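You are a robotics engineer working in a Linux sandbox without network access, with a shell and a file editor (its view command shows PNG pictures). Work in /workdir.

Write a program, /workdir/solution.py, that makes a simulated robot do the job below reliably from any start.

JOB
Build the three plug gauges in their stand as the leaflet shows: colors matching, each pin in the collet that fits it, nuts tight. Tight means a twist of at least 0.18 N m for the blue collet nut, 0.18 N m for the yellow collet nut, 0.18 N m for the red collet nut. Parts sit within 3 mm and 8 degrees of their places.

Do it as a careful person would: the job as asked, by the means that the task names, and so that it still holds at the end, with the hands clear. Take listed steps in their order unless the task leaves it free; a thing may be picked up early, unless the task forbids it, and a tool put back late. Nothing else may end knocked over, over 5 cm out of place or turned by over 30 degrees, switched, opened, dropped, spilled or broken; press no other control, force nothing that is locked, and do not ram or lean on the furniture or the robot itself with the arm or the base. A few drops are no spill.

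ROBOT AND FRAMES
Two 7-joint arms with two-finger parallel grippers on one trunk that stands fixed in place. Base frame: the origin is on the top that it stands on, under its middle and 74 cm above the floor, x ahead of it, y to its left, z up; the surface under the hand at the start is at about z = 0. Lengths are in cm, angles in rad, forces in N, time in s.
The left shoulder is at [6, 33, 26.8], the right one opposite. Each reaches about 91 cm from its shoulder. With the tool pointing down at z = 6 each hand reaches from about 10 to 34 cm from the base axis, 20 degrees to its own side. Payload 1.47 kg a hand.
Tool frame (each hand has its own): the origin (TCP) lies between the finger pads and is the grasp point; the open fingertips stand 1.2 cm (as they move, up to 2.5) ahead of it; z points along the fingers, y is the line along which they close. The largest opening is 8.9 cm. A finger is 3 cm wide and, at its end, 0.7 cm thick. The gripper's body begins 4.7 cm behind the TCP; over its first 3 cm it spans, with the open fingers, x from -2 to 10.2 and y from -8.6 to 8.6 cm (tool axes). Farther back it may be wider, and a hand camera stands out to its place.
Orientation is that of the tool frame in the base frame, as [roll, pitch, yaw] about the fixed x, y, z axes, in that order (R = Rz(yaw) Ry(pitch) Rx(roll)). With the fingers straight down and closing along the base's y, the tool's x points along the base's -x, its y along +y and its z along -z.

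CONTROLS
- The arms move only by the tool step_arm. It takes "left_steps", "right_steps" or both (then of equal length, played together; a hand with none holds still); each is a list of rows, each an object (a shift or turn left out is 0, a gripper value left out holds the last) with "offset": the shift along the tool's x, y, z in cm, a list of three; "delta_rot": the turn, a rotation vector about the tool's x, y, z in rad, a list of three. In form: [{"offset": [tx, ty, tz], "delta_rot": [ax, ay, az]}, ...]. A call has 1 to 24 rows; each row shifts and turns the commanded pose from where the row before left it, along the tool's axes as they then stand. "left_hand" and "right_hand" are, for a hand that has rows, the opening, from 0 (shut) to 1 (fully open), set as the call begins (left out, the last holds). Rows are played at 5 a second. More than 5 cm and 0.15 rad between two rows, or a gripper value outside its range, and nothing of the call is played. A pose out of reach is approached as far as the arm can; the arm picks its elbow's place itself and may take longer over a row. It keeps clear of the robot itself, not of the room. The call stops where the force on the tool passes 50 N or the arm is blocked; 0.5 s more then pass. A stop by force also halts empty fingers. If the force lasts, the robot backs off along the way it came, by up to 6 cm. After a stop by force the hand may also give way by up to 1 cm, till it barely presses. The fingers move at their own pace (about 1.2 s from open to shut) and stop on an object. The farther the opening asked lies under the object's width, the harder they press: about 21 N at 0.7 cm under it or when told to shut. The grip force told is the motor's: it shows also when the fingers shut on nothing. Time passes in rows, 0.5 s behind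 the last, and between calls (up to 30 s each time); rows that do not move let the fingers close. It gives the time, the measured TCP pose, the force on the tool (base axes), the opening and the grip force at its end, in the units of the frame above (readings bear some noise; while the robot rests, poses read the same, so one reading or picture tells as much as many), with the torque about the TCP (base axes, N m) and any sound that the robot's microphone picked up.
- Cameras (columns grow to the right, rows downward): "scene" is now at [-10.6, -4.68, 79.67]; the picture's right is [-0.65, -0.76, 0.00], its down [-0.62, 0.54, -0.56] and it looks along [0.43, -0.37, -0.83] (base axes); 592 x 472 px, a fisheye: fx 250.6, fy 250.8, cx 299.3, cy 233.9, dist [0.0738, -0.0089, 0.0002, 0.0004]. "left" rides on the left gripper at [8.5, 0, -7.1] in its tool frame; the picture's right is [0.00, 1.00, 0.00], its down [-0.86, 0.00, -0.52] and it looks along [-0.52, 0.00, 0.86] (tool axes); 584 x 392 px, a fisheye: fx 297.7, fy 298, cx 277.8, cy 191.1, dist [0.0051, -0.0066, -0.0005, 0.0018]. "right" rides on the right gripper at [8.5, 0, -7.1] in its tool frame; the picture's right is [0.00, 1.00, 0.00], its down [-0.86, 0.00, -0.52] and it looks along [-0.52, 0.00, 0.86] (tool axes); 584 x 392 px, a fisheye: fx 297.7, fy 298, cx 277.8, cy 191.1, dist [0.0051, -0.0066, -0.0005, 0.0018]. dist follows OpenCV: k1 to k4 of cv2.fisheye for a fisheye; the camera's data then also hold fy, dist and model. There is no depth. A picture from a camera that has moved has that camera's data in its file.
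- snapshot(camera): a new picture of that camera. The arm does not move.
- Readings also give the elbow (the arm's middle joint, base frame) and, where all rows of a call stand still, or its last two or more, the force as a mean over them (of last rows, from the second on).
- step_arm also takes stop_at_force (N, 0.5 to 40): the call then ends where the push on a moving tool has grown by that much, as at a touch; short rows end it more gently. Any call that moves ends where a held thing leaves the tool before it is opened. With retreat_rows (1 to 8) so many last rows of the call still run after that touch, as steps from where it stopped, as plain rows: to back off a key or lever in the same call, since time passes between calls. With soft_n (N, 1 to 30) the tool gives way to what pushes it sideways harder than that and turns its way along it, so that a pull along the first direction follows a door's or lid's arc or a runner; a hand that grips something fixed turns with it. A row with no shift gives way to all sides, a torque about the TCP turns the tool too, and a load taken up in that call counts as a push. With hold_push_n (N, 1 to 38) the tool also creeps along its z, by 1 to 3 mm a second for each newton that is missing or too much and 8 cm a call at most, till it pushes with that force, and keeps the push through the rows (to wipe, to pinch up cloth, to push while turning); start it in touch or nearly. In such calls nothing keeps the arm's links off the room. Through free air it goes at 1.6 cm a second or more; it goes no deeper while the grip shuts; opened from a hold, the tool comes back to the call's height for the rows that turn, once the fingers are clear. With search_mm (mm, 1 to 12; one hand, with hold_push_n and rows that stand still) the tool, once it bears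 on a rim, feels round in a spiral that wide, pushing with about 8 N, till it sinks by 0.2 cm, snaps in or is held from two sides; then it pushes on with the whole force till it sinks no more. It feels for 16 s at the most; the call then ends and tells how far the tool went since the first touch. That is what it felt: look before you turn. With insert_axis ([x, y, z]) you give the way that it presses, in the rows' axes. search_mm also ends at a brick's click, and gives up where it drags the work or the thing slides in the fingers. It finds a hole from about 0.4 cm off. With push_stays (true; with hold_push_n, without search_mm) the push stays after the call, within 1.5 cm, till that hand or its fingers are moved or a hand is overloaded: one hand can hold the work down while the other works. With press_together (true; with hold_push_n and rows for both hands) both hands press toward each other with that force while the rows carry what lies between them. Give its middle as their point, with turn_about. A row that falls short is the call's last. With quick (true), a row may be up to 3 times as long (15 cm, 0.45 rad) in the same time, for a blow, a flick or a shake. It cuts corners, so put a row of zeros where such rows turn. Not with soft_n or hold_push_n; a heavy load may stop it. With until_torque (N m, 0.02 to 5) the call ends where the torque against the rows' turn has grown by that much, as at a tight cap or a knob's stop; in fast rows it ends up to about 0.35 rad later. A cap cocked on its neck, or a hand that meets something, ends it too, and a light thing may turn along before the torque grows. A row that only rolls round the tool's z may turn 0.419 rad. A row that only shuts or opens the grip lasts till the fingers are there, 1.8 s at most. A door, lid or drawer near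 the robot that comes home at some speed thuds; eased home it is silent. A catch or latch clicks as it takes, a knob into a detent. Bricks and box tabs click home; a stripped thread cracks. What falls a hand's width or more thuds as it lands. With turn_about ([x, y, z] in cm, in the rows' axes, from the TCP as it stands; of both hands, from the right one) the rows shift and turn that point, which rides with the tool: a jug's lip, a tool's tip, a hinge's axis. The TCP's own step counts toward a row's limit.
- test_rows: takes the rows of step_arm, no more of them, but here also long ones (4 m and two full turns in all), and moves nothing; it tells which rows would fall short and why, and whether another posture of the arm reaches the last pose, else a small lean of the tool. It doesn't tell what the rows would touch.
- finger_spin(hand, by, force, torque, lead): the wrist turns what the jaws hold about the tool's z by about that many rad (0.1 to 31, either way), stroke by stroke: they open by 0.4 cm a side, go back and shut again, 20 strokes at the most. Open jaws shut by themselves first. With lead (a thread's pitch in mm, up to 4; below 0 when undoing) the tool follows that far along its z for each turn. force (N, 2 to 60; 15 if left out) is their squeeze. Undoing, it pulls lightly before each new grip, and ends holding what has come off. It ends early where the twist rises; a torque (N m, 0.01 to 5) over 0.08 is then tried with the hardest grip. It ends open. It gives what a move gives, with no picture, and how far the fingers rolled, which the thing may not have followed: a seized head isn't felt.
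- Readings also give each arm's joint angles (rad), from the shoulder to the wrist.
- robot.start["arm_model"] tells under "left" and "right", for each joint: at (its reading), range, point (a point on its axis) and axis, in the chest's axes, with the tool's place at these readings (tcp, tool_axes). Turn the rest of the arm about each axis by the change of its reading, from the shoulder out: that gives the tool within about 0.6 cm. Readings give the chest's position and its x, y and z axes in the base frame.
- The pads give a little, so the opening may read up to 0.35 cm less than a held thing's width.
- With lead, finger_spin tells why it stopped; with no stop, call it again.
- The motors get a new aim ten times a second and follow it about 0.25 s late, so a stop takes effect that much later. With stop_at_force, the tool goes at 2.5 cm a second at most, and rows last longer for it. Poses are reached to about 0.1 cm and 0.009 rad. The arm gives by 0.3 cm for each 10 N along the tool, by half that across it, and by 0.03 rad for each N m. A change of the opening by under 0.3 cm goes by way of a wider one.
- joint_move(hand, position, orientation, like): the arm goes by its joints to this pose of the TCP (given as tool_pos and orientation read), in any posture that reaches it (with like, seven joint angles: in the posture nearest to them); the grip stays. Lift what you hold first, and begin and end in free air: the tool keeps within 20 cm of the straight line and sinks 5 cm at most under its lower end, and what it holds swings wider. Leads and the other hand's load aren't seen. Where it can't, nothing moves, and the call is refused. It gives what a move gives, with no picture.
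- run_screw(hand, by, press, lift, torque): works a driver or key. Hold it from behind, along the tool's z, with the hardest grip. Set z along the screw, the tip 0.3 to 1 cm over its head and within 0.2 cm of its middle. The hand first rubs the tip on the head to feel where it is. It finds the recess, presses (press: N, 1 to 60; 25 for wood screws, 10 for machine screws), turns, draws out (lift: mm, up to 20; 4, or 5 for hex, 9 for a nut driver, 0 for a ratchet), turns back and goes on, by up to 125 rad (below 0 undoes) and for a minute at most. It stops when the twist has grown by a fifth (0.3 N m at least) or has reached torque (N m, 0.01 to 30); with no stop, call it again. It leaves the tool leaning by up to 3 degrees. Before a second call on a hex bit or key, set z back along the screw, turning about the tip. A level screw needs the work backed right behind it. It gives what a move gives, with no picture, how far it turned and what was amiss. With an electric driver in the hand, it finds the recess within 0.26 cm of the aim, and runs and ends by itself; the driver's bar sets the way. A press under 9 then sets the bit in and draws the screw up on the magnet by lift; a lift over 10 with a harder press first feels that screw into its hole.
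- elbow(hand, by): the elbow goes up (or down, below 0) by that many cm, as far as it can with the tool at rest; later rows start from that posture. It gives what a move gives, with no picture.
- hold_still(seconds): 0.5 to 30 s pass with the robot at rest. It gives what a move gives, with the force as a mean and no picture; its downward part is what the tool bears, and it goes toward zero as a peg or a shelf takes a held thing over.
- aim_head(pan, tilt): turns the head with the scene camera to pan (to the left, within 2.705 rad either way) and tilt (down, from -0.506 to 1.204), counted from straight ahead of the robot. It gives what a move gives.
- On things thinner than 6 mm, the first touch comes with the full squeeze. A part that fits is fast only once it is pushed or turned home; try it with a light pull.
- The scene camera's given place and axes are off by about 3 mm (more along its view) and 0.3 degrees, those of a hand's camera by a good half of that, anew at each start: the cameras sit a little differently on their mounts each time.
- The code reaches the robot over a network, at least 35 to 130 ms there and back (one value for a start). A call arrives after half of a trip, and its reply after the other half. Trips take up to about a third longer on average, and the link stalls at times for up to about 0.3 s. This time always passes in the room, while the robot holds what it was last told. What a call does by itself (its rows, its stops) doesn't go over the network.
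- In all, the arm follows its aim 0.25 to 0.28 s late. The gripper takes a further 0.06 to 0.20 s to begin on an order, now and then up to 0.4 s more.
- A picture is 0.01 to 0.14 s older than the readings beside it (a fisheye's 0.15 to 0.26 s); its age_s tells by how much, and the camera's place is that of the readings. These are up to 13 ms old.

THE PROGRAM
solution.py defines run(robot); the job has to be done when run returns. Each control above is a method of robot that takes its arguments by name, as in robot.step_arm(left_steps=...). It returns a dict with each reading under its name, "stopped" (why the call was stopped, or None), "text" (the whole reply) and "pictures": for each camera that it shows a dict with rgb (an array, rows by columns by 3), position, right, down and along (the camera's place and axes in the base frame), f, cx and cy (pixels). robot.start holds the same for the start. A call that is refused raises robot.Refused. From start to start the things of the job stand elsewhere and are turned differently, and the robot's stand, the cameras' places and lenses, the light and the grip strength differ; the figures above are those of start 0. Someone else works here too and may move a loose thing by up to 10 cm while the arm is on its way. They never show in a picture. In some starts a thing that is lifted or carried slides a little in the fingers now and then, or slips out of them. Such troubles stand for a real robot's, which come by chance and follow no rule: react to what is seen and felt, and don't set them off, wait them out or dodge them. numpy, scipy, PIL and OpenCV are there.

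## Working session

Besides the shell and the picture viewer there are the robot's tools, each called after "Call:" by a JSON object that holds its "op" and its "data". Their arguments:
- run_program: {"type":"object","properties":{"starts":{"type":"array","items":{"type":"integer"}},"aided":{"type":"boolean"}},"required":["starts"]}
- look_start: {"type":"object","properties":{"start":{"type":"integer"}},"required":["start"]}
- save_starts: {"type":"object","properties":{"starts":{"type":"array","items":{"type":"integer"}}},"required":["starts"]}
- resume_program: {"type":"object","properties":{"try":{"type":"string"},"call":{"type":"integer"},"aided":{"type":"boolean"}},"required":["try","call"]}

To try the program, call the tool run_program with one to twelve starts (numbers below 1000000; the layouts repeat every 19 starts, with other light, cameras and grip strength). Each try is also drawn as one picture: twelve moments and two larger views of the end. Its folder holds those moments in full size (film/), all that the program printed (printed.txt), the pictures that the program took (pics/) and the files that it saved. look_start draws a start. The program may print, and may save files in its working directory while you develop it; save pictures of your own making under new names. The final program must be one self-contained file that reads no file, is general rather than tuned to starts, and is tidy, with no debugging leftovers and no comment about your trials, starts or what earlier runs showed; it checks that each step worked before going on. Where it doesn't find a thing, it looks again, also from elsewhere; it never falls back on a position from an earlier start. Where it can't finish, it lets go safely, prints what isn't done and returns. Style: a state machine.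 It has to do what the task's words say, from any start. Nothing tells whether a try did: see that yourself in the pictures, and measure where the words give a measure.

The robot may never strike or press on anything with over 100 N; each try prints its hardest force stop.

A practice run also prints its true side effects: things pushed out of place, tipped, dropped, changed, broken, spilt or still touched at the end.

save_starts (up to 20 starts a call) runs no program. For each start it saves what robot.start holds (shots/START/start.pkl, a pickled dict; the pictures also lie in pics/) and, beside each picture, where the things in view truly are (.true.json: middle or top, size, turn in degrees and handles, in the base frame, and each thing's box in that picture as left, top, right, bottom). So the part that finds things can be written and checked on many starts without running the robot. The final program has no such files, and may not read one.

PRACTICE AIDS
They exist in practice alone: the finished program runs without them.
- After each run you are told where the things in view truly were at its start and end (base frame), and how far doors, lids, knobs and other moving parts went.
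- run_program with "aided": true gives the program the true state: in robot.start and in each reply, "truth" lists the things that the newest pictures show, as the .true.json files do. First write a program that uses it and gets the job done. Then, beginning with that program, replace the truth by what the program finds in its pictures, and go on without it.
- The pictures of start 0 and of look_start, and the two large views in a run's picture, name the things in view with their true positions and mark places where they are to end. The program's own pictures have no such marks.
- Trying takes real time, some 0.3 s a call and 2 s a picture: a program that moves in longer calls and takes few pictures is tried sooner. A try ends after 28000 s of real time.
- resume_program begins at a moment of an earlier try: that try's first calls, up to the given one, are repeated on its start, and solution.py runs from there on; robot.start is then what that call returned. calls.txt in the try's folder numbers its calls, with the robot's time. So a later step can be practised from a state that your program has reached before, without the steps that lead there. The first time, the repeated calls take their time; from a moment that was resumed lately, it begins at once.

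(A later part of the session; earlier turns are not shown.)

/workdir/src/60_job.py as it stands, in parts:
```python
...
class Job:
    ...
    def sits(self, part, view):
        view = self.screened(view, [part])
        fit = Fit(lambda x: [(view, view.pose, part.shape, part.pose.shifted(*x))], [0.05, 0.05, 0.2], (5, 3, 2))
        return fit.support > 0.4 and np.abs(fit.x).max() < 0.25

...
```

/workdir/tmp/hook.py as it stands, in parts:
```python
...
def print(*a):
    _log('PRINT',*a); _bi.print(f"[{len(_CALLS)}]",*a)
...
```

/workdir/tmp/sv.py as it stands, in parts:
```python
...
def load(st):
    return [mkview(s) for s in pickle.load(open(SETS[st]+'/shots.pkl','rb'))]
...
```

Call:
{"op": "run_program", "data": {"starts": [38,39,41,46,49,52], "aided": true}}

```text
start 38: the program ran to its end; ended at 542 s after 433 calls; force stops 0; side effects: pg pin12 is still touched; picture: runs/014_start38/film.png
truly, at the start (base frame, cm): blue gauge handle middle [37.7, -26.2, 4.1], turned -108.0 degrees; blue collet middle [33.5, -15.5, 1.5], turned -8.0 degrees; thin gauge pin middle [40.5, -58.3, 3.7], turned -70.0 degrees; yellow gauge handle middle [31.7, 20.6, 4.1], turned 147.0 degrees; yellow collet middle [27.3, 4.1, 1.5], turned 16.0 degrees; medium gauge pin middle [37.4, -49.9, 3.7], turned -70.0 degrees; red gauge handle middle [14.9, -21.6, 4.1], turned -127.0 degrees; red collet middle [38.1, -17.8, 1.5], turned 43.0 degrees; thick gauge pin middle [38.9, -54.1, 3.7], turned -70.0 degrees; blue collet nut middle [35.3, -41.2, 1.2], turned 55.0 degrees; yellow collet nut middle [7.8, -46.3, 1.2], turned 36.0 degrees; red collet nut middle [34.9, -34.8, 1.2], turned -89.0 degrees; mug middle [62.5, 20.0, 4.8], turned 50.0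 degrees; leaflet middle [59.1, -29.4, 13.3], turned -93.0 degrees; pin block middle [38.9, -54.1, 1.3], turned -70.0 degrees
truly, at the end (base frame, cm): blue gauge handle middle [26.5, -17.0, 5.3], turned -90.0 degrees; blue collet middle [26.5, -17.0, 8.9], turned 9.0 degrees; thin gauge pin middle [26.5, -17.0, 10.4], turned -15.0 degrees; yellow gauge handle middle [26.5, -25.0, 5.3], turned 90.0 degrees; yellow collet middle [26.5, -24.9, 8.9], turned 16.0 degrees; medium gauge pin middle [26.5, -24.9, 10.4], turned -15.0 degrees; red gauge handle middle [26.5, -33.0, 5.3], turned 90.0 degrees; red collet middle [26.6, -33.0, 8.9], turned 43.0 degrees; thick gauge pin middle [26.6, -33.0, 10.4], turned -74.0 degrees; blue collet nut middle [35.3, -41.2, 1.2], turned 55.0 degrees; yellow collet nut middle [7.8, -46.3, 1.2], turned 36.0 degrees; red collet nut middle [34.9, -34.8, 1.2], turned -89.0 degrees; pin block middle [38.9, -54.1, 1.3], turned -70.0 degrees; leaflet middle [59.1, -29.4, 13.3], turned -93.0 degrees
[361] release (red pin): it is not seen in its place
[433] Traceback (most recent call last):
  File "solution.py", line 1356, in run
    try: Job(robot).run()
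         ~~~~~~~~~~~~~~^^
  File "solution.py", line 941, in run
    state = state()
  File "solution.py", line 1348, in g
    r=f(self,*a,**k)
  File "solution.py", line 1140, in grasp
    del self.bench.holes[part.colour]
        ~~~~~~~~~~~~~~~~^^^^^^^^^^^^^
KeyError: 'red'

start 39: the program ran to its end; ended at 1058 s after 759 calls; force stops 0; side effects: none; picture: runs/014_start39/film.png
truly, at the start (base frame, cm): blue gauge handle middle [9.9, 10.7, 4.1], turned 55.0 degrees; blue collet middle [1.4, 17.9, 1.5], turned 40.0 degrees; thin gauge pin middle [24.9, -31.7, 3.7], turned -97.0 degrees; yellow gauge handle middle [17.1, -19.9, 4.1], turned -120.0 degrees; yellow collet middle [20.6, -1.0, 1.5], turned 165.0 degrees; medium gauge pin middle [25.9, -22.8, 3.7], turned -97.0 degrees; red gauge handle middle [0.8, 9.6, 4.1], turned -45.0 degrees; red collet middle [26.4, 18.1, 1.5], turned 94.0 degrees; thick gauge pin middle [25.4, -27.2, 3.7], turned -97.0 degrees; blue collet nut middle [9.6, -0.7, 1.2], turned 171.0 degrees; yellow collet nut middle [29.2, -8.3, 1.2], turned 29.0 degrees; red collet nut middle [17.3, -30.1, 1.2], turned -91.0 degrees; leaflet middle [46.0, 6.3, 13.3], turned -91.0 degrees; mug middle [52.5, 45.0, 4.8], turned 50.0 degrees; pin block middle [25.4, -27.2, 1.3], turned -97.0 degrees
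truly, at the end (base frame, cm): blue gauge handle middle [16.5, 8.0, 5.3], turned -150.0 degrees; blue collet middle [16.5, 8.0, 8.9], turned 65.0 degrees; thin gauge pin middle [16.6, 8.0, 10.4], turned -164.0 degrees; yellow gauge handle middle [16.5, 0.0, 5.3], turned -151.0 degrees; medium gauge pin middle [16.5, 0.0, 10.4], turned -164.0 degrees; red gauge handle middle [16.5, -8.0, 5.3], turned -151.0 degrees; thick gauge pin middle [16.5, -7.9, 10.4], turned -92.0 degrees; blue collet nut middle [9.6, -0.7, 1.2], turned 171.0 degrees; yellow collet nut middle [16.5, 0.0, 9.5], turned 4.0 degrees; red collet nut middle [16.5, -8.0, 9.5], turned 175.0 degrees; mug middle [52.5, 45.0, 4.8], turned 50.0 degrees; pin block middle [25.4, -27.3, 1.3], turned -97.0 degrees; calculator middle [51.5, -42.0, 1.0], turned -104.0 degrees
[248] approach (blue collet): the right arm did not get there (out of reach)
[516] approach (blue nut): no arm can take it to its place
[540] approach (blue nut): no arm can take it to its place
[564] approach (blue nut): no arm can take it to its place
[588] approach (blue nut): no arm can take it to its place
[612] approach (blue nut): no arm can take it to its place
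[636] approach (blue nut): no arm can take it to its place
[759] Not done: blue nut is not in its place; blue nut is not tight

start 41: the program ran to its end; ended at 905 s after 523 calls; force stops 0; side effects: none; picture: runs/014_start41/film.png
truly, at the start (base frame, cm): blue gauge handle middle [34.4, 17.9, 4.1], turned -10.0 degrees; blue collet middle [28.7, 5.1, 1.5], turned -25.0 degrees; thin gauge pin middle [27.6, -29.0, 3.7], turned -125.0 degrees; yellow gauge handle middle [31.0, -1.4, 4.1], turned -98.0 degrees; yellow collet middle [35.6, 26.8, 1.5], turned -64.0 degrees; medium gauge pin middle [32.8, -21.6, 3.7], turned -125.0 degrees; red gauge handle middle [2.5, 8.2, 4.1], turned -116.0 degrees; red collet middle [27.4, 33.3, 1.5], turned 97.0 degrees; thick gauge pin middle [30.2, -25.3, 3.7], turned -125.0 degrees; blue collet nut middle [34.1, 5.5, 1.2], turned 141.0 degrees; yellow collet nut middle [1.4, -16.0, 1.2], turned -103.0 degrees; red collet nut middle [30.0, -11.2, 1.2], turned -135.0 degrees; leaflet middle [55.4, -11.7, 13.3], turned -88.0 degrees; mug middle [57.5, 40.0, 4.8], turned 50.0 degrees; pin block middle [30.2, -25.3, 1.3], turned -125.0 degrees
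truly, at the end (base frame, cm): blue gauge handle middle [21.5, 3.0, 5.3], turned 149.0 degrees; blue collet middle [21.5, 3.0, 8.8], turned 148.0 degrees; thin gauge pin middle [21.5, 3.0, 10.4], turned 13.0 degrees; yellow gauge handle middle [21.5, -5.0, 5.3], turned -32.0 degrees; medium gauge pin middle [21.5, -5.0, 10.4], turned 16.0 degrees; red gauge handle middle [21.5, -13.0, 5.3], turned -151.0 degrees; thick gauge pin middle [21.5, -12.9, 10.4], turned -120.0 degrees; blue collet nut middle [21.5, 3.0, 9.5], turned 162.0 degrees; yellow collet nut middle [21.5, -5.0, 9.5], turned 98.0 degrees; red collet nut middle [21.5, -13.0, 9.5], turned -113.0 degrees; pin block middle [30.2, -25.3, 1.3], turned -126.0 degrees; mug middle [57.5, 40.0, 4.8], turned 50.0 degrees; calculator middle [56.5, -47.0, 1.0], turned -104.0 degrees
[523] All three gauges are built and their nuts are tight.

start 46: the program ran to its end; ended at 1188 s after 706 calls; force stops 0; side effects: none; picture: runs/014_start46/film.png
truly, at the start (base frame, cm): blue gauge handle middle [29.8, 1.3, 4.1], turned 20.0 degrees; blue collet middle [23.8, 15.8, 1.5], turned 136.0 degrees; thin gauge pin middle [30.7, -39.0, 3.7], turned -115.0 degrees; yellow gauge handle middle [32.2, 8.1, 4.1], turned -173.0 degrees; yellow collet middle [21.7, 10.0, 1.5], turned 35.0 degrees; medium gauge pin middle [34.4, -30.9, 3.7], turned -115.0 degrees; red gauge handle middle [9.5, 15.3, 4.1], turned -149.0 degrees; red collet middle [31.3, -10.9, 1.5], turned 127.0 degrees; thick gauge pin middle [32.5, -35.0, 3.7], turned -115.0 degrees; blue collet nut middle [37.0, -11.1, 1.2], turned 38.0 degrees; yellow collet nut middle [32.6, -19.0, 1.2], turned 138.0 degrees; red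 collet nut middle [16.7, -38.6, 1.2], turned -112.0 degrees; leaflet middle [53.7, -14.2, 13.3], turned -87.0 degrees; pin block middle [32.5, -35.0, 1.3], turned -115.0 degrees; mug middle [57.5, 35.0, 4.8], turned 50.0 degrees
truly, at the end (base frame, cm): blue gauge handle middle [21.5, -2.0, 5.3], turned 149.0 degrees; blue collet middle [21.5, -2.0, 8.8], turned -46.0 degrees; thin gauge pin middle [21.5, -2.0, 10.4], turned 15.0 degrees; yellow gauge handle middle [21.5, -10.0, 5.3], turned 90.0 degrees; yellow collet middle [21.5, -10.0, 8.8], turned 31.0 degrees; medium gauge pin middle [21.5, -10.0, 10.4], turned 176.0 degrees; red gauge handle middle [10.3, -5.2, 1.2], turned 21.0 degrees; red collet middle [31.3, -10.9, 1.5], turned 127.0 degrees; thick gauge pin middle [32.5, -35.0, 3.7], turned -115.0 degrees; blue collet nut middle [21.5, -2.0, 9.5], turned -83.0 degrees; yellow collet nut middle [21.5, -10.0, 9.5], turned 165.0 degrees; red collet nut middle [16.7, -38.6, 1.2], turned -112.0 degrees; pin block middle [32.5, -35.0, 1.3], turned -115.0 degrees; mug middle [57.5, 35.0, 4.8], turned 50.0 degrees; calculator middle [56.5, -52.0, 1.0], turned -104.0 degrees
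[153] carry (red handle): the right arm did not get there (stopped in row 14 (right hand): the held thing left the tool; the commanded pose is now the measured one)
[208] approach (red handle): it is not where it was
[261] approach (red handle): it is not where it was
[314] approach (red handle): it does not look as it should
[367] approach (red handle): it is not where it was
[420] approach (red handle): it is not where it was
[706] Not done: red handle is not in its place; red collet is not in its place; red pin is not in its place; red nut is not in its place; red nut is not tight

start 49: the program ran to its end; ended at 1304 s after 831 calls; force stops 0; side effects: none; picture: runs/014_start49/film.png
truly, at the start (base frame, cm): blue gauge handle middle [34.9, 43.6, 4.1], turned 96.0 degrees; blue collet middle [44.2, 18.7, 1.5], turned 100.0 degrees; thin gauge pin middle [27.1, -24.6, 3.7], turned -101.0 degrees; yellow gauge handle middle [38.2, 4.5, 4.1], turned -144.0 degrees; yellow collet middle [13.4, 7.7, 1.5], turned -79.0 degrees; medium gauge pin middle [28.8, -15.7, 3.7], turned -101.0 degrees; red gauge handle middle [15.4, 13.1, 4.1], turned 167.0 degrees; thick gauge pin middle [28.0, -20.2, 3.7], turned -101.0 degrees; blue collet nut middle [34.9, -36.3, 1.2], turned -146.0 degrees; yellow collet nut middle [34.0, -4.7, 1.2], turned -112.0 degrees; red collet nut middle [36.1, 11.1, 1.2], turned -72.0 degrees; leaflet middle [59.5, 14.2, 13.3], turned -85.0 degrees; mug middle [62.5, 50.0, 4.8], turned 50.0 degrees; pin block middle [28.0, -20.2, 1.3], turned -101.0 degrees; calculator middle [61.5, -37.0, 1.0], turned -104.0 degrees
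truly, at the end (base frame, cm): blue gauge handle middle [26.5, 13.0, 5.3], turned 89.0 degrees; thin gauge pin middle [26.5, 13.0, 10.4], turned 16.0 degrees; yellow gauge handle middle [26.5, 5.0, 5.3], turned 90.0 degrees; medium gauge pin middle [26.5, 5.0, 10.4], turned 15.0 degrees; red gauge handle middle [26.5, -3.0, 5.3], turned 30.0 degrees; red collet middle [26.5, -3.0, 8.8], turned 148.0 degrees; thick gauge pin middle [26.5, -3.0, 10.4], turned -75.0 degrees; blue collet nut middle [26.5, 13.0, 9.5], turned -110.0 degrees; yellow collet nut middle [26.5, 5.0, 9.5], turned -80.0 degrees; red collet nut middle [26.5, -3.0, 9.5], turned -51.0 degrees; pin block middle [27.9, -20.1, 1.3], turned -101.0 degrees; mug middle [62.5, 50.0, 4.8], turned 50.0 degrees
[289] approach (red collet): it is not where it was
[355] approach (red collet): it is not where it was
[421] approach (red collet): it is not where it was
[486] approach (red collet): it does not look as it should
[758] grasp (red nut): the right arm did not get there (stopped in row 2 (right hand): the held thing left the tool; the commanded pose is now the measured one)
[831] All three gauges are built and their nuts are tight.

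start 52: the program ran to its end; ended at 918 s after 526 calls; force stops 0; side effects: none; picture: runs/014_start52/film.png
truly, at the start (base frame, cm): blue gauge handle middle [27.3, 16.7, 4.1], turned -55.0 degrees; blue collet middle [19.2, 37.4, 1.5], turned -135.0 degrees; thin gauge pin middle [26.5, -25.3, 3.7], turned -83.0 degrees; yellow gauge handle middle [8.6, 10.4, 4.1], turned 112.0 degrees; yellow collet middle [36.8, 32.6, 1.5], turned -73.0 degrees; medium gauge pin middle [25.4, -16.3, 3.7], turned -83.0 degrees; red gauge handle middle [34.4, 18.1, 4.1], turned 100.0 degrees; red collet middle [22.2, 50.8, 1.5], turned 130.0 degrees; thick gauge pin middle [26.0, -20.8, 3.7], turned -83.0 degrees; blue collet nut middle [21.8, 10.2, 1.2], turned 134.0 degrees; yellow collet nut middle [28.2, 7.0, 1.2], turned 31.0 degrees; red collet nut middle [14.9, -24.1, 1.2], turned 163.0 degrees; leaflet middle [48.6, 5.7, 13.3], turned -90.0 degrees; mug middle [52.5, 55.0, 4.8], turned 50.0 degrees; pin block middle [26.0, -20.8, 1.3], turned -83.0 degrees
truly, at the end (base frame, cm): blue gauge handle middle [16.5, 18.0, 5.3], turned 149.0 degrees; thin gauge pin middle [16.5, 18.0, 10.4], turned 163.0 degrees; yellow gauge handle middle [16.5, 10.0, 5.3], turned 149.0 degrees; medium gauge pin middle [16.6, 10.0, 10.4], turned -15.0 degrees; red gauge handle middle [16.5, 2.0, 5.3], turned 30.0 degrees; thick gauge pin middle [16.5, 2.0, 10.4], turned -90.0 degrees; blue collet nut middle [16.5, 18.0, 9.5], turned 68.0 degrees; yellow collet nut middle [16.5, 10.0, 9.5], turned -39.0 degrees; red collet nut middle [16.5, 2.0, 9.5], turned 96.0 degrees; mug middle [52.5, 55.0, 4.8], turned 50.0 degrees; pin block middle [25.8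, -20.8, 1.3], turned -83.0 degrees; calculator middle [51.5, -32.0, 1.0], turned -104.0 degrees
[526] All three gauges are built and their nuts are tight.
```

```bash
cd /workdir
grep -n -B22 -A6 "PRINT release" runs/014_start38/log.txt | cut -c1-230; echo ------; grep -n -B25 -A6 "PRINT carry" runs/014_start46/log.txt | cut -c1-260; echo -----; grep -n -B16 -A40 "PRINT grasp" runs/014_start49/log.txt | cut -c1-260
```

```text
272-[332]    plan right [ 38.98 -54.11   7.38] yaw -3.05 lean 0.00 place yaw -3.14
273-[334]    true [38.9, -54.1, 3.7] -70.0 tilt 0 
274-[334]    located [ 38.94 -54.07   0.5 ] -70 {'red': 0.0}
275-[337]    true [38.9, -54.1, 3.7] -70.0 tilt 0 
276-[337]    located [ 38.93 -54.08   0.5 ] -70 {'red': 0.0}
277-[337] GRASP red pin right t=417.3
278-[339]    step_arm {'stop_at_force': 6} [38.83, -54.16, 7.29] F [-0.6, -1.0, 0.1] o 2.96 0.1  
279-[342]    step_arm {'right_hand': 0.0} [38.95, -54.14, 7.4] F [0.0, 0.1, 0.0] o 1.2 28.0  
280-[345] CARRY red pin right t=427.8
281-[347]    true [38.9, -54.1, 9.7] -69.0 tilt 0 heldoff [-0.09  0.02 -0.01]
282-[347]    fit measure_hold [-0.01 -0.01  0.02 -0.  ] sup 0.89 seen 0.65
283-[350] INSERT red pin right t=432.7
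284-[352]    true [26.6, -32.9, 15.0] -75.0 tilt 1 heldoff [ 0.02 -0.02  0.  ]
285-[352]    fit measure_hold [ 0.   -0.    0.01  0.  ] sup 0.92 seen 0.65
286-[352]    fit aim [-0.03  0.04] sup 0.88 seen 0.63
287-[354]    step_arm {'stop_at_force': 4} [26.61, -32.99, 14.11] F [-0.4, 0.1, -0.1] o 1.2 28.3 stopped in row 16 (right hand): the force on the tool changed by as much as was asked; the commanded pose now lies on the row's line,
288-[355]    step_arm {'hold_push_n': 7} [26.66, -33.0, 14.1] F [-1.4, 0.8, 6.7] o 1.2 27.6  
289-[355] RELEASE red pin right t=440.2
290-[356]    step_arm {'right_hand': 0.33707865168539325} [26.65, -32.99, 14.1] F [-0.6, 0.3, -0.8] o 3.01 0.2  
291-[361]    MOVED thick gauge pin [26.6, -32.9, 15.0] [26.6, -33.0, 10.4] -75.0 0
292-[361]    true [26.6, -33.0, 10.4] -75.0 tilt 0 
293-[361]    fit sits [ 0.02 -0.04 -0.26] sup 0.85 seen 0.50
294:[361] PRINT release (red pin): it is not seen in its place
295-[361] RECOVER red pin right t=446.1
296-[362]    step_arm {'right_hand': 0.5404494382022471} [26.58, -33.01, 19.24] F [0.4, 0.1, 0.2] o 4.79 0.1  
297-[364] SURVEY red pin right t=450.3
298-[367]    aim_head {'pan': 0, 'tilt': 1.2} [30.88, -43.59, 35.96] F [-0.3, 0.2, 0.3] o 4.79 0.1  
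299-[368]    hold_still {'seconds': 0.5} [30.88, -43.59, 35.96] F [0.4, -0.3, -0.2] o 4.79 0.1  
300-[375]    step_arm {'left_hand': 1.0} [30.86, -43.59, 35.97] F [-0.2, 0.1, 0.8] o 4.79 0.1  
------
102-[137]    true [9.5, 15.3, 4.1] -149.0 tilt 0 
103-[137]    fit locate [0.12 0.05 0.01] sup 0.94 seen 1.00
104-[137]    fit locate [0.12 0.05 0.01] sup 0.95 seen 1.00
105-[137]    fit locate [0.12 0.07 0.24] sup 0.89 seen 1.00
106-[137]    fit locate [0.12 0.07 0.24] sup 0.88 seen 1.00
107-[137]    fit locate [ 0.13  0.03 -0.08] sup 0.65 seen 1.00
108-[137]    fit locate [ 0.13  0.02 -0.14] sup 0.66 seen 1.00
109-[137]    located [ 9.52 15.35  0.  ] 0 
110-[140]    true [9.5, 15.3, 4.1] -149.0 tilt 0 
111-[140]    fit locate [ 0.34 -0.01  0.01] sup 0.91 seen 1.00
112-[140]    fit locate [ 0.34 -0.01  0.01] sup 0.91 seen 1.00
113-[140]    fit locate [0.13 0.04 0.1 ] sup 0.44 seen 1.00
114-[140]    fit locate [0.34 0.   0.11] sup 0.60 seen 1.00
115-[140]    fit locate [ 0.16 -0.06 -0.11] sup 0.45 seen 1.00
116-[140]    fit locate [ 0.35 -0.03 -0.15] sup 0.66 seen 1.00
117-[140]    located [ 9.49 15.34  0.  ] 1 
118-[140] GRASP red handle right t=185.3
119-[142]    step_arm {'stop_at_force': 6} [9.5, 15.25, 6.27] F [-0.6, 0.7, 0.4] o 4.1 0.0  
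120-[146]    step_arm {'right_hand': 0.0} [9.47, 15.37, 6.14] F [-0.1, -0.3, 0.0] o 2.39 20.7  
121-[149] CARRY red handle right t=199.0
122-[151]    true [9.6, 15.3, 10.1] -149.0 tilt 0 heldoff [ 0.03 -0.    0.02]
123-[151]    fit measure_hold [-0.05 -0.01  0.    0.01] sup 0.68 seen 0.76
124-[151]    best measure_hold [-0.06 -0.01  0.08 -0.01] sup 0.69
125-[153]    SOUND ['heard: thud']
126-[153]    step_arm {} [20.72, -15.84, 19.14] F [0.1, 0.0, 0.0] o 0.0 11.4 stopped in row 14 (right hand): the held thing left the tool; the commanded pose is now the measured one {'heard': 'thud'}
127:[153] PRINT carry (red handle): the right arm did not get there (stopped in row 14 (right hand): the held thing left the tool; the commanded pose is now the measured one)
128-[153] RECOVER red handle right t=204.1
129-[154]    step_arm {'stop_at_force': 4} [20.79, -15.86, 7.05] F [-0.2, -0.1, 0.1] o 0.0 11.5  
130-[155]    step_arm {'stop_at_force': 4} [20.79, -15.83, 6.24] F [-0.4, -0.3, 0.3] o 0.0 11.0 stopped in row 2 (right hand): the force on the tool changed by as much as was asked; the commanded pose now lies on the row's line, as far along as t 
131-[156]    step_arm {'right_hand': 0.46966292134831455} [20.8, -15.83, 6.31] F [-0.1, -1.1, 0.0] o 4.11 0.0  
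132-[158] SURVEY red handle right t=215.6
133-[161]    aim_head {'pan': 0, 'tilt': 1.2} [31.02, -43.22, 36.08] F [0.3, 0.5, -0.1] o 4.11 0.0  
-----
468-[744]    fit sits [ 0.02  0.01 -0.03] sup 0.85 seen 0.90
469-[744] APPROACH red nut right t=1111.7
470-[747]    step_arm {'right_hand': 0.548314606741573} [36.29, 11.49, 14.68] F [-0.1, -0.8, -0.3] o 4.92 0.2  
471-[747]    plan right [36.21 11.31  2.85] yaw 3.14 lean 0.00 place yaw -2.36
472-[749]    true [36.1, 11.1, 1.2] -72.0 tilt 0 
473-[749]    fit locate [-0.01 -0.15  0.02] sup 0.94 seen 1.00
474-[749]    fit locate [-0.01 -0.15  0.02] sup 0.94 seen 1.00
475-[749]    located [36.08 11.17  0.  ] -0 
476-[752]    true [36.1, 11.1, 1.2] -72.0 tilt 0 
477-[752]    fit locate [ 0.05  0.02 -0.01] sup 0.85 seen 1.00
478-[752]    fit locate [ 0.05  0.02 -0.01] sup 0.85 seen 1.00
479-[752]    located [36.13 11.19  0.  ] -0 
480-[752] GRASP red nut right t=1118.0
481-[754]    step_arm {'stop_at_force': 6} [36.18, 11.18, 2.79] F [-0.3, 0.0, 0.1] o 4.92 0.1  
482-[755]    step_arm {'right_hand': 0.0} [36.17, 11.18, 2.86] F [-0.4, 0.2, -0.4] o 3.12 27.6  
483-[758]    step_arm {} [36.17, 11.35, 6.04] F [0.0, 0.1, 2.1] o 0.02 22.6 stopped in row 2 (right hand): the held thing left the tool; the commanded pose is now the measured one 
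484:[758] PRINT grasp (red nut): the right arm did not get there (stopped in row 2 (right hand): the held thing left the tool; the commanded pose is now the measured one)
485-[758] RECOVER red nut right t=1126.8
486-[759]    step_arm {'stop_at_force': 4} [36.01, 11.16, 4.74] F [0.1, -0.6, 1.5] o 0.02 22.3 stopped in row 5 (right hand): the force on the tool changed by as much as was asked; the commanded pose now lies on the row's line, as far along as t 
487-[760]    step_arm {'right_hand': 0.548314606741573} [36.0, 11.09, 4.7] F [-0.5, 0.2, -0.1] o 4.86 0.0  
488-[762] SURVEY red nut right t=1132.9
489-[765]    aim_head {'pan': 0, 'tilt': 1.2} [30.9, -43.57, 35.96] F [0.3, -0.9, -0.2] o 4.86 0.2  
490-[766]    hold_still {'seconds': 0.5} [30.89, -43.57, 35.96] F [-0.2, 0.4, 0.1] o 4.86 0.1  
491-[767]    MOVED red collet nut [36.1, 11.1, 1.2] [36.1, 9.2, 1.2] -73.0 0
492-[773]    step_arm {'left_hand': 1.0} [30.89, -43.57, 35.96] F [-0.1, -0.7, 0.0] o 4.86 0.1  
493-[779]    step_arm {'right_hand': 1.0} [27.58, -10.6, 36.09] F [1.5, 0.5, -0.3] o 8.88 0.7  
494-[783] APPROACH red nut right t=1159.3
495-[786]    step_arm {'right_hand': 0.548314606741573} [36.57, 9.39, 14.82] F [-0.5, 0.7, 0.0] o 4.88 0.0  
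496-[786]    plan right [36.25  9.27  2.85] yaw 3.14 lean 0.00 place yaw -2.36
497-[788]    true [36.1, 9.2, 1.2] -73.0 tilt 0 
498-[788]    fit locate [-0.08 -0.02  0.01] sup 0.96 seen 1.00
499-[788]    fit locate [-0.08 -0.02  0.01] sup 0.96 seen 1.00
500-[788]    located [36.05  9.25  0.  ] -0 
501-[791]    true [36.1, 9.2, 1.2] -73.0 tilt 0 
502-[791]    fit locate [0.02 0.03 0.01] sup 0.87 seen 1.00
503-[791]    fit locate [0.02 0.03 0.01] sup 0.87 seen 1.00
504-[791]    located [36.07  9.28  0.  ] -0 
505-[791] GRASP red nut right t=1170.4
506-[793]    step_arm {'stop_at_force': 6} [35.88, 9.22, 2.83] F [0.6, 0.5, -0.7] o 4.88 0.1  
507-[796]    step_arm {'right_hand': 0.0} [36.02, 9.25, 2.92] F [-0.1, -0.1, -0.7] o 3.15 28.1  
508-[799] CARRY red nut right t=1181.3
509-[801]    true [36.1, 9.2, 7.0] -75.0 tilt 1 heldoff [0.01 0.02 0.1 ]
510-[801]    fit measure_hold [ 0.03 -0.05  0.05  0.03] sup 0.76 seen 0.80
511-[804] INSERT red nut right t=1186.5
512-[807]    true [26.5, -3.0, 16.1] -30.0 tilt 2 heldoff [-0.03  0.08  0.07]
513-[807]    fit measure_hold [-0.01 -0.    0.01  0.01] sup 0.78 seen 0.81
514-[807]    fit aim [-0. -0.] sup 0.79 seen 0.51
515-[811]    step_arm {'stop_at_force': 4} [26.54, -2.95, 11.88] F [1.0, 0.6, 1.0] o 3.05 28.2 stopped in row 23 (right hand): the force on the tool changed by as much as was asked; the commanded pose now lies on the row's line, as far along as  
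516-[812]    step_arm {'hold_push_n': 7} [26.61, -2.92, 11.87] F [-2.1, -0.5, 6.9] o 3.05 27.7  
517-[812] RELEASE red nut right t=1198.7
518-[813]    step_arm {'right_hand': 0.548314606741573} [26.59, -2.93, 11.87] F [0.2, -0.2, -0.4] o 4.93 0.0  
519-[818]    MOVED red collet nut [26.5, -3.0, 16.1] [26.5, -3.0, 10.0] -30.0 0
520-[818]    true [26.5, -3.0, 10.0] -30.0 tilt 0 
521-[818]    fit sits [-0.02  0.    0.07] sup 0.84 seen 0.86
522-[818] TIGHTEN red nut right t=1204.8
523-[820]    step_arm {'right_hand': 0.548314606741573} [26.51, -2.97, 16.76] F [0.1, 0.2, 0.3] o 4.93 0.1  
524-[822]    step_arm {'stop_at_force': 6} [26.41, -2.93, 11.68] F [-0.6, 0.2, 0.2] o 4.93 0.1  
```

```bash
cd /workdir && for s in 38 39 41 46 49 52; do echo == $s; grep -E "MOVED|SOUND" runs/014_start$s/log.txt | cut -c1-200; grep heldoff runs/014_start$s/log.txt | awk -F'heldoff' '{print $2}' | tr -d '[]' | awk '{m=sqrt($1*$1+$2*$2+$3*$3); if(m>0.2) print "   heldoff",$0}'; done
```

```text
== 38
[95]    MOVED blue gauge handle [26.6, -16.9, 9.6] [26.5, -17.0, 5.3] -90.0 0
[130]    MOVED yellow gauge handle [26.4, -25.0, 9.4] [26.5, -25.0, 5.3] 90.0 0
[169]    MOVED red gauge handle [26.6, -33.0, 9.3] [26.5, -33.0, 5.3] 90.0 0
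[199]    MOVED blue collet [26.5, -17.0, 12.4] [26.5, -17.0, 8.9] 10.0 0
[229]    MOVED yellow collet [26.5, -25.1, 12.4] [26.5, -25.0, 8.9] 16.0 0
[264]    MOVED red collet [26.5, -33.0, 12.3] [26.5, -33.0, 8.9] 43.0 0
[295]    MOVED thin gauge pin [26.5, -17.1, 15.0] [26.5, -17.0, 10.4] -15.0 0
[329]    MOVED medium gauge pin [26.6, -24.9, 14.9] [26.5, -24.9, 10.4] -15.0 0
[361]    MOVED thick gauge pin [26.6, -32.9, 15.0] [26.6, -33.0, 10.4] -75.0 0
   heldoff  0.3  0.02 0.  
== 39
[95]    MOVED blue gauge handle [16.5, 7.9, 9.3] [16.5, 8.0, 5.3] -150.0 0
[146]    MOVED yellow gauge handle [16.5, -0.1, 9.3] [16.5, 0.0, 5.3] -151.0 0
[225]    MOVED red gauge handle [16.5, -8.0, 9.4] [16.5, -8.0, 5.3] -150.0 0
[338]    MOVED blue collet [16.6, 7.9, 12.3] [16.5, 8.0, 8.9] 71.0 0
[371]    MOVED yellow collet [16.5, -0.1, 12.4] [16.5, 0.0, 8.9] 165.0 0
[405]    MOVED red collet [16.5, -7.8, 12.5] [16.5, -8.0, 8.9] 94.0 0
[440]    MOVED thin gauge pin [16.6, 8.0, 14.8] [16.6, 8.0, 10.4] -164.0 0
[478]    MOVED medium gauge pin [16.6, 0.1, 15.0] [16.5, 0.0, 10.4] -164.0 0
[516]    MOVED thick gauge pin [16.6, -8.1, 14.9] [16.6, -7.9, 10.4] -90.0 0
[697]    MOVED yellow collet nut [16.5, 0.1, 16.2] [16.5, 0.0, 10.0] 29.0 0
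[709]    MOVED yellow collet nut [16.5, 0.0, 10.0] [16.5, 0.0, 9.5] 4.0 0
[746]    MOVED red collet nut [16.6, -8.0, 16.2] [16.5, -8.0, 10.0] -166.0 0
[757]    MOVED red collet nut [16.5, -8.0, 10.0] [16.5, -8.0, 9.5] 175.0 0
== 41
[91]    MOVED blue gauge handle [21.6, 3.0, 9.4] [21.5, 3.0, 5.3] 150.0 0
[129]    MOVED yellow gauge handle [21.5, -5.1, 9.4] [21.5, -5.0, 5.3] -30.0 0
[171]    MOVED red gauge handle [21.5, -12.9, 9.5] [21.5, -13.0, 5.3] -150.0 0
[205]    MOVED blue collet [21.5, 3.2, 12.3] [21.5, 3.0, 8.9] 155.0 0
[243]    MOVED yellow collet [21.5, -5.0, 12.3] [21.5, -5.0, 8.9] 116.0 0
[278]    MOVED red collet [21.4, -13.1, 12.3] [21.5, -13.0, 8.9] -84.0 0
[316]    MOVED thin gauge pin [21.5, 2.9, 15.1] [21.5, 2.9, 10.4] 15.0 0
[348]    MOVED medium gauge pin [21.5, -5.0, 15.0] [21.5, -4.9, 10.4] 15.0 0
[384]    MOVED thick gauge pin [21.5, -13.1, 14.9] [21.5, -12.9, 10.4] -120.0 0
[417]    MOVED blue collet nut [21.6, 2.9, 16.3] [21.5, 3.0, 10.0] -175.0 0
[427]    MOVED blue collet nut [21.5, 3.0, 10.0] [21.5, 3.0, 9.5] 162.0 0
[464]    MOVED yellow collet nut [21.6, -4.9, 16.3] [21.5, -5.0, 10.0] 122.0 0
[474]    MOVED yellow collet nut [21.5, -5.0, 10.0] [21.5, -5.0, 9.5] 98.0 0
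[510]    MOVED red collet nut [21.4, -13.0, 16.2] [21.5, -13.0, 10.0] -90.0 0
[521]    MOVED red collet nut [21.5, -13.0, 10.0] [21.5, -13.0, 9.5] -113.0 0
== 46
[95]    MOVED blue gauge handle [21.4, -2.0, 9.4] [21.5, -2.0, 5.3] 150.0 0
[132]    MOVED yellow gauge handle [21.6, -10.0, 9.4] [21.5, -10.0, 5.3] 90.0 0
[153]    SOUND ['heard: thud']
[163]    MOVED red gauge handle [9.6, 15.3, 10.1] [10.3, -5.2, 1.2] 21.0 90
[476]    MOVED blue collet [23.8, 15.8, 1.5] [31.0, 19.1, 1.5] 134.0 0
[515]    MOVED blue collet [21.6, -2.1, 12.4] [21.5, -2.0, 8.9] -44.0 0
[545]    MOVED yellow collet [21.5, -10.0, 12.3] [21.5, -10.0, 8.9] 35.0 0
[581]    MOVED thin gauge pin [21.5, -2.0, 15.0] [21.6, -2.0, 10.4] 15.0 0
[620]    MOVED medium gauge pin [21.5, -10.0, 14.9] [21.5, -9.9, 10.4] 180.0 0
[651]    MOVED blue collet nut [21.6, -2.0, 16.3] [21.5, -2.0, 10.0] -66.0 0
[662]    MOVED blue collet nut [21.5, -2.0, 10.0] [21.5, -2.0, 9.5] -83.0 0
[694]    MOVED yellow collet nut [21.6, -10.0, 16.3] [21.5, -10.0, 10.0] -178.0 0
[704]    MOVED yellow collet nut [21.5, -10.0, 10.0] [21.5, -10.0, 9.5] 165.0 0
== 49
[88]    MOVED blue gauge handle [26.7, 13.0, 9.5] [26.5, 13.0, 5.3] 90.0 0
[124]    MOVED yellow gauge handle [26.5, 4.9, 9.4] [26.5, 5.0, 5.3] 91.0 0
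[164]    MOVED red gauge handle [26.5, -3.0, 9.2] [26.5, -3.0, 5.3] 30.0 0
[206]    MOVED blue collet [26.6, 13.1, 12.3] [26.5, 13.0, 8.9] -135.0 0
[284]    MOVED yellow collet [26.5, 5.1, 12.5] [26.5, 5.0, 8.9] 101.0 0
[546]    MOVED red collet [26.4, -2.9, 12.4] [26.5, -3.0, 8.9] 143.0 0
[583]    MOVED thin gauge pin [26.5, 13.0, 15.0] [26.5, 13.0, 10.4] 16.0 0
[617]    MOVED medium gauge pin [26.5, 4.9, 15.1] [26.5, 5.1, 10.4] 15.0 0
[653]    MOVED thick gauge pin [26.5, -3.0, 14.9] [26.5, -3.0, 10.4] -75.0 0
[688]    MOVED blue collet nut [26.6, 13.1, 16.2] [26.5, 13.0, 10.0] -96.0 0
[700]    MOVED blue collet nut [26.5, 13.0, 10.0] [26.5, 13.0, 9.5] -110.0 0
[732]    MOVED yellow collet nut [26.5, 5.0, 16.3] [26.5, 5.0, 10.0] -67.0 0
[744]    MOVED yellow collet nut [26.5, 5.0, 10.0] [26.5, 5.0, 9.5] -80.0 0
[767]    MOVED red collet nut [36.1, 11.1, 1.2] [36.1, 9.2, 1.2] -73.0 0
[818]    MOVED red collet nut [26.5, -3.0, 16.1] [26.5, -3.0, 10.0] -30.0 0
[829]    MOVED red collet nut [26.5, -3.0, 10.0] [26.5, -3.0, 9.5] -51.0 0
   heldoff  0.03 0.05 0.38
== 52
[95]    MOVED blue gauge handle [16.5, 18.0, 9.5] [16.5, 18.0, 5.3] 150.0 0
[132]    MOVED yellow gauge handle [16.6, 10.0, 9.3] [16.5, 10.0, 5.3] 150.0 0
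[170]    MOVED red gauge handle [16.4, 2.0, 9.3] [16.5, 2.0, 5.3] 30.0 0
[207]    MOVED blue collet [16.4, 18.0, 12.4] [16.5, 18.0, 8.9] -165.0 0
[241]    MOVED yellow collet [16.5, 9.9, 12.4] [16.5, 10.0, 8.9] -148.0 0
[277]    MOVED red collet [16.5, 2.1, 12.4] [16.5, 2.0, 8.9] 130.0 0
[310]    MOVED thin gauge pin [16.4, 18.0, 14.9] [16.5, 18.0, 10.4] 165.0 0
[342]    MOVED medium gauge pin [16.5, 9.9, 15.0] [16.6, 10.1, 10.4] -14.0 0
[382]    MOVED thick gauge pin [16.6, 2.0, 15.1] [16.5, 2.1, 10.4] -90.0 0
[417]    MOVED blue collet nut [16.5, 17.9, 16.2] [16.5, 18.0, 10.0] 89.0 0
[429]    MOVED blue collet nut [16.5, 18.0, 10.0] [16.5, 18.0, 9.5] 68.0 0
[465]    MOVED yellow collet nut [16.4, 9.9, 16.2] [16.5, 10.0, 10.0] -14.0 0
[478]    MOVED yellow collet nut [16.5, 10.0, 10.0] [16.5, 10.0, 9.5] -39.0 0
[514]    MOVED red collet nut [16.5, 1.9, 16.3] [16.5, 2.0, 10.0] 118.0 0
[524]    MOVED red collet nut [16.5, 2.0, 10.0] [16.5, 2.0, 9.5] 96.0 0
```

View /workdir/runs/014_start46/film.png

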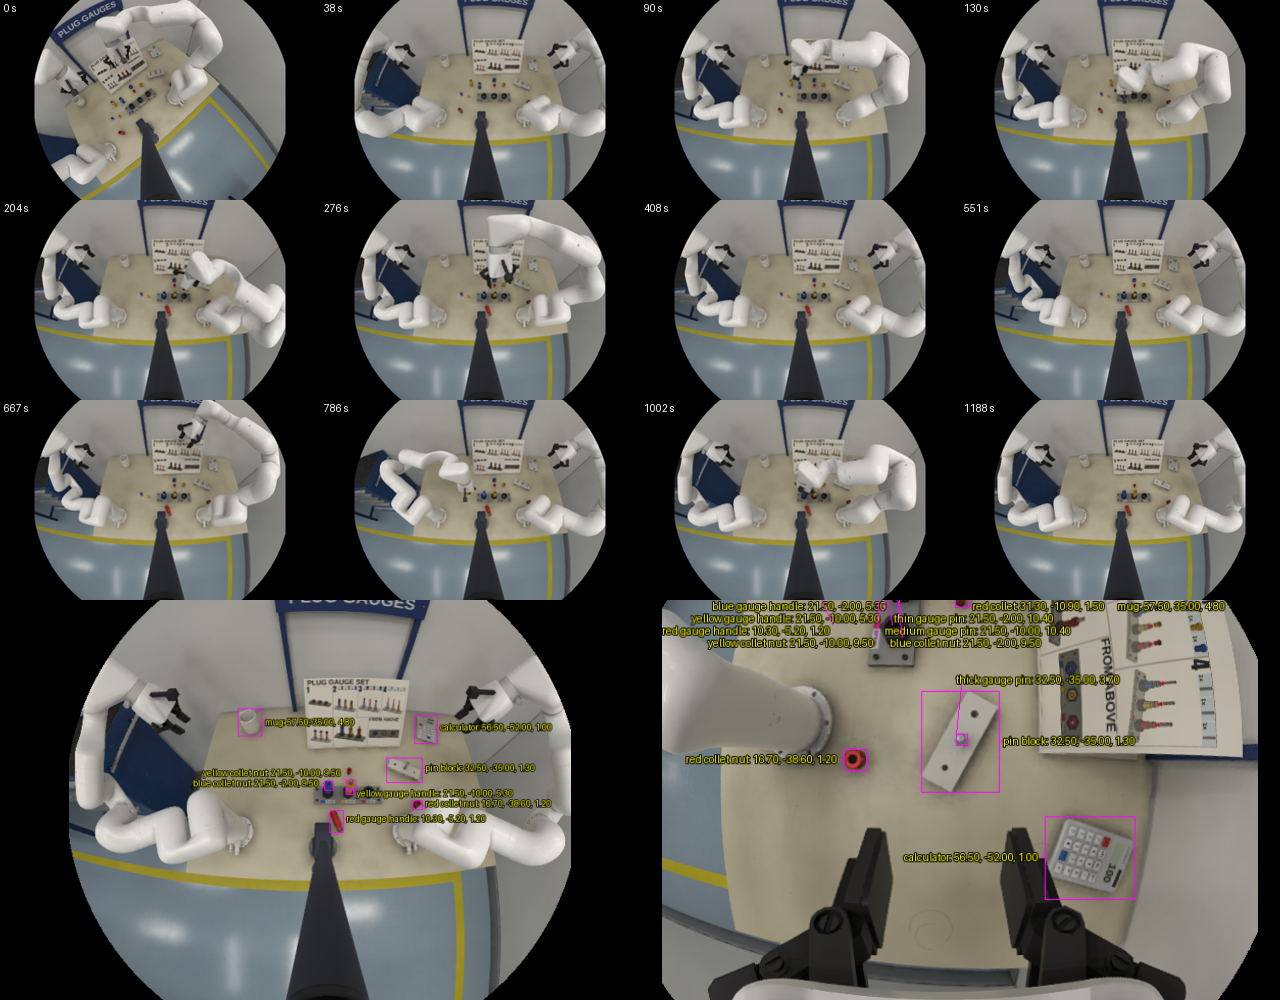

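```bash
cd /workdir && cat runs/014_start46/calls.txt | head -5 | cut -c1-200; ls runs/014_start46 runs/014_start46/film; sed -n 1,40p runs/014_start46/printed.txt | cut -c1-200; python3 - <<'E'
import pickle
s,c=pickle.load(open('runs/014_start46/calls.pkl','rb'))
print(c[152][2]['text'])
print(len(c[152][1]['right_steps']))
E
sed -n '/^\[2[0-9][0-9]\]/p' runs/014_start49/log.txt | sed -n 20,200p | cut -c1-170 | grep -v "step_arm\|fit locate" | head -60
```

```text
1 3.3 s step_arm
2 7.2 s step_arm
3 8.8 s aim_head
4 10.0 s hold_still
5 10.1 s snapshot
runs/014_start46:
calls.pkl
calls.txt
film
film.png
log.txt
pics
printed.txt
solution.py

runs/014_start46/film:
00_0s.png
01_38s.png
02_90s.png
03_130s.png
04_204s.png
05_276s.png
06_408s.png
07_551s.png
08_667s.png
09_786s.png
10_1002s.png
11_1188s.png
[153] carry (red handle): the right arm did not get there (stopped in row 14 (right hand): the held thing left the tool; the commanded pose is now the measured one)
[208] approach (red handle): it is not where it was
[261] approach (red handle): it is not where it was
[314] approach (red handle): it does not look as it should
[367] approach (red handle): it is not where it was
[420] approach (red handle): it is not where it was
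[706] Not done: red handle is not in its place; red collet is not in its place; red pin is not in its place; red nut is not in its place; red nut is not tight
t: 204.1
left_tool_pos: [30.82, 43.59, 36.04]
left_orientation: [3.142, -0.452, -1.64]
left_ft_force: [-0.1, -0.7, -0.3]
left_ft_torque: [0.01, 0.02, -0.04]
left_opening: 8.86
left_finger_force: 0.1
left_joint angles: [1.381, -1.625, -0.681, 2.054, -0.618, 2.121, -0.866]
left_elbow: [3.54, 62.3, 29.21]
right_tool_pos: [20.72, -15.84, 19.14]
right_orientation: [-3.131, 0.0, 0.92]
right_ft_force: [0.1, 0.0, 0.0]
right_ft_torque: [-0.02, 0.0, -0.03]
right_opening: 0.0
right_finger_force: 11.4
right_joint angles: [0.581, -0.925, 0.243, 2.84, 0.216, 1.222, -0.265]
right_elbow: [-11.47, -43.1, 48.42]
right joints allow a turn about the tool's z of: [3.142, -4.189]
chest position: [0.01, 0.0, 26.8]
chest axes: [[1.0, 0.0, 0.0], [0.0, 1.0, 0.0], [0.0, 0.0, 1.0]]
head pan, tilt: [-0.002, 1.201]
heard: thud
stopped in row 14 (right hand): the held thing left the tool; the commanded pose is now the measured one
15
[221]    test left hand would fall short: row 5 (row 5: joint 1, 2 at its end (1 is at the shoulder); short by 1.7 cm and 0.0 rad; another postu
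[222]    test left hand would fall short: row 5 (row 5: joint 1, 2 at its end (1 is at the shoulder); short by 1.7 cm and 0.0 rad; another postu
[224]    test left hand would fall short: row 5 (row 5: joint 1, 2 at its end (1 is at the shoulder); short by 1.8 cm and 0.0 rad; another postu
[225]    test left hand would fall short: row 5 (row 5: joint 1, 2 at its end (1 is at the shoulder); short by 1.8 cm and 0.0 rad; another postu
[226]    test left hand would fall short: row 5 (row 5: joint 1, 2 at its end (1 is at the shoulder); short by 1.6 cm and 0.0 rad; another postu
[227]    test left hand would fall short: row 5 (row 5: joint 1, 2 at its end (1 is at the shoulder); short by 1.6 cm and 0.0 rad; another postu
[228]    test left hand would fall short: row 5 (row 5: joint 1, 2 at its end (1 is at the shoulder); short by 1.6 cm and 0.0 rad; another postu
[229]    test left hand would fall short: row 5 (row 5: joint 1, 2 at its end (1 is at the shoulder); short by 1.7 cm and 0.0 rad; another postu
[230]    test left hand would fall short: row 5 (row 5: joint 1, 2 at its end (1 is at the shoulder); short by 1.6 cm and 0.0 rad; another postu
[232]    test left hand would fall short: row 5 (row 5: joint 1, 2 at its end (1 is at the shoulder); short by 1.7 cm and 0.0 rad; another postu
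[233]    test left hand would fall short: row 5 (row 5: joint 1, 2 at its end (1 is at the shoulder); short by 1.7 cm and 0.0 rad; another postu
[234]    test left hand would fall short: row 5 (row 5: joint 1, 2 at its end (1 is at the shoulder); short by 1.5 cm and 0.0 rad; another postu
[235]    test left hand would fall short: row 5 (row 5: joint 1, 2 at its end (1 is at the shoulder); short by 1.6 cm and 0.0 rad; another postu
[236]    test left hand would fall short: row 5 (row 5: joint 1, 2 at its end (1 is at the shoulder); short by 1.8 cm and 0.0 rad; another postu
[237]    test left hand would fall short: row 5 (row 5: joint 1, 2 at its end (1 is at the shoulder); short by 1.6 cm and 0.0 rad; another postu
[238]    test left hand would fall short: row 5 (row 5: joint 1, 2 at its end (1 is at the shoulder); short by 1.8 cm and 0.0 rad; another postu
[240]    test left hand would fall short: row 7 (row 7: joint 1, 7 at its end (1 is at the shoulder); short by 11.1 cm and 0.035 rad; another po
[241]    test left hand would fall short: row 6, 7 (row 6: joint 1, 7 at its end (1 is at the shoulder); short by 1.3 cm and 0.017 rad; another 
[242]    test left hand would fall short: row 6, 7 (row 6: joint 1, 7 at its end (1 is at the shoulder); short by 2.6 cm and 0.017 rad; another 
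[243]    test left hand would fall short: row 6, 7 (row 6: joint 1, 7 at its end (1 is at the shoulder); short by 3.0 cm and 0.0 rad; another po
[244]    test left hand would fall short: row 6, 7 (row 6: joint 1, 7 at its end (1 is at the shoulder); short by 2.6 cm and 0.017 rad; another 
[245]    test left hand would fall short: row 6, 7 (row 6: joint 1, 7 at its end (1 is at the shoulder); short by 2.6 cm and 0.017 rad; another 
[246]    test left hand would fall short: row 6, 7 (row 6: joint 1, 7 at its end (1 is at the shoulder); short by 2.6 cm and 0.017 rad; another 
[251]    plan right [13.35  7.69  4.65] yaw 3.14 lean 0.00 place yaw -0.00
[253]    true [13.4, 7.7, 1.5] -79.0 tilt 0 
[253]    located [13.42  7.72  0.  ] -0 
[256]    true [13.4, 7.7, 1.5] -79.0 tilt 0 
[256]    located [13.45  7.75  0.  ] -0 
[256] GRASP yellow collet right t=292.3
[263] CARRY yellow collet right t=301.6
[265]    true [13.5, 7.8, 7.4] -79.0 tilt 0 heldoff [-0.12 -0.01  0.01]
[265]    fit measure_hold [-0.03 -0.04 -0.01  0.  ] sup 0.90 seen 0.88
[269] INSERT yellow collet right t=310.8
[271]    true [26.5, 5.1, 12.5] 101.0 tilt 0 heldoff [0.01 0.04 0.01]
[271]    fit measure_hold [0. 0. 0. 0.] sup 0.93 seen 0.88
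[271]    fit aim [-0.01  0.01] sup 0.93 seen 0.78
[278] RELEASE yellow collet right t=321.9
[284]    MOVED yellow collet [26.5, 5.1, 12.5] [26.5, 5.0, 8.9] 101.0 0
[284]    true [26.5, 5.0, 8.9] 101.0 tilt 0 
[284]    fit sits [-0.01 -0.01 -0.02] sup 0.87 seen 0.77
[284] APPROACH red collet right t=327.9
[287]    plan right [36.73 11.79  4.65] yaw -2.09 lean 0.00 place yaw -0.00
[289]    true [13.0, 42.9, 1.5] 10.0 tilt 0 
[289] PRINT approach (red collet): it is not where it was
[289] RECOVER red collet right t=334.6
[292] SURVEY red collet right t=339.0
[295]    aim_head {'pan': 0, 'tilt': 1.2} [30.89, -43.43, 36.07] F [0.2, -0.4, 0.9] o 5.66 0.0  
[296]    hold_still {'seconds': 0.5} [30.89, -43.43, 36.07] F [-0.3, -0.3, 0.1] o 5.66 0.0  
```

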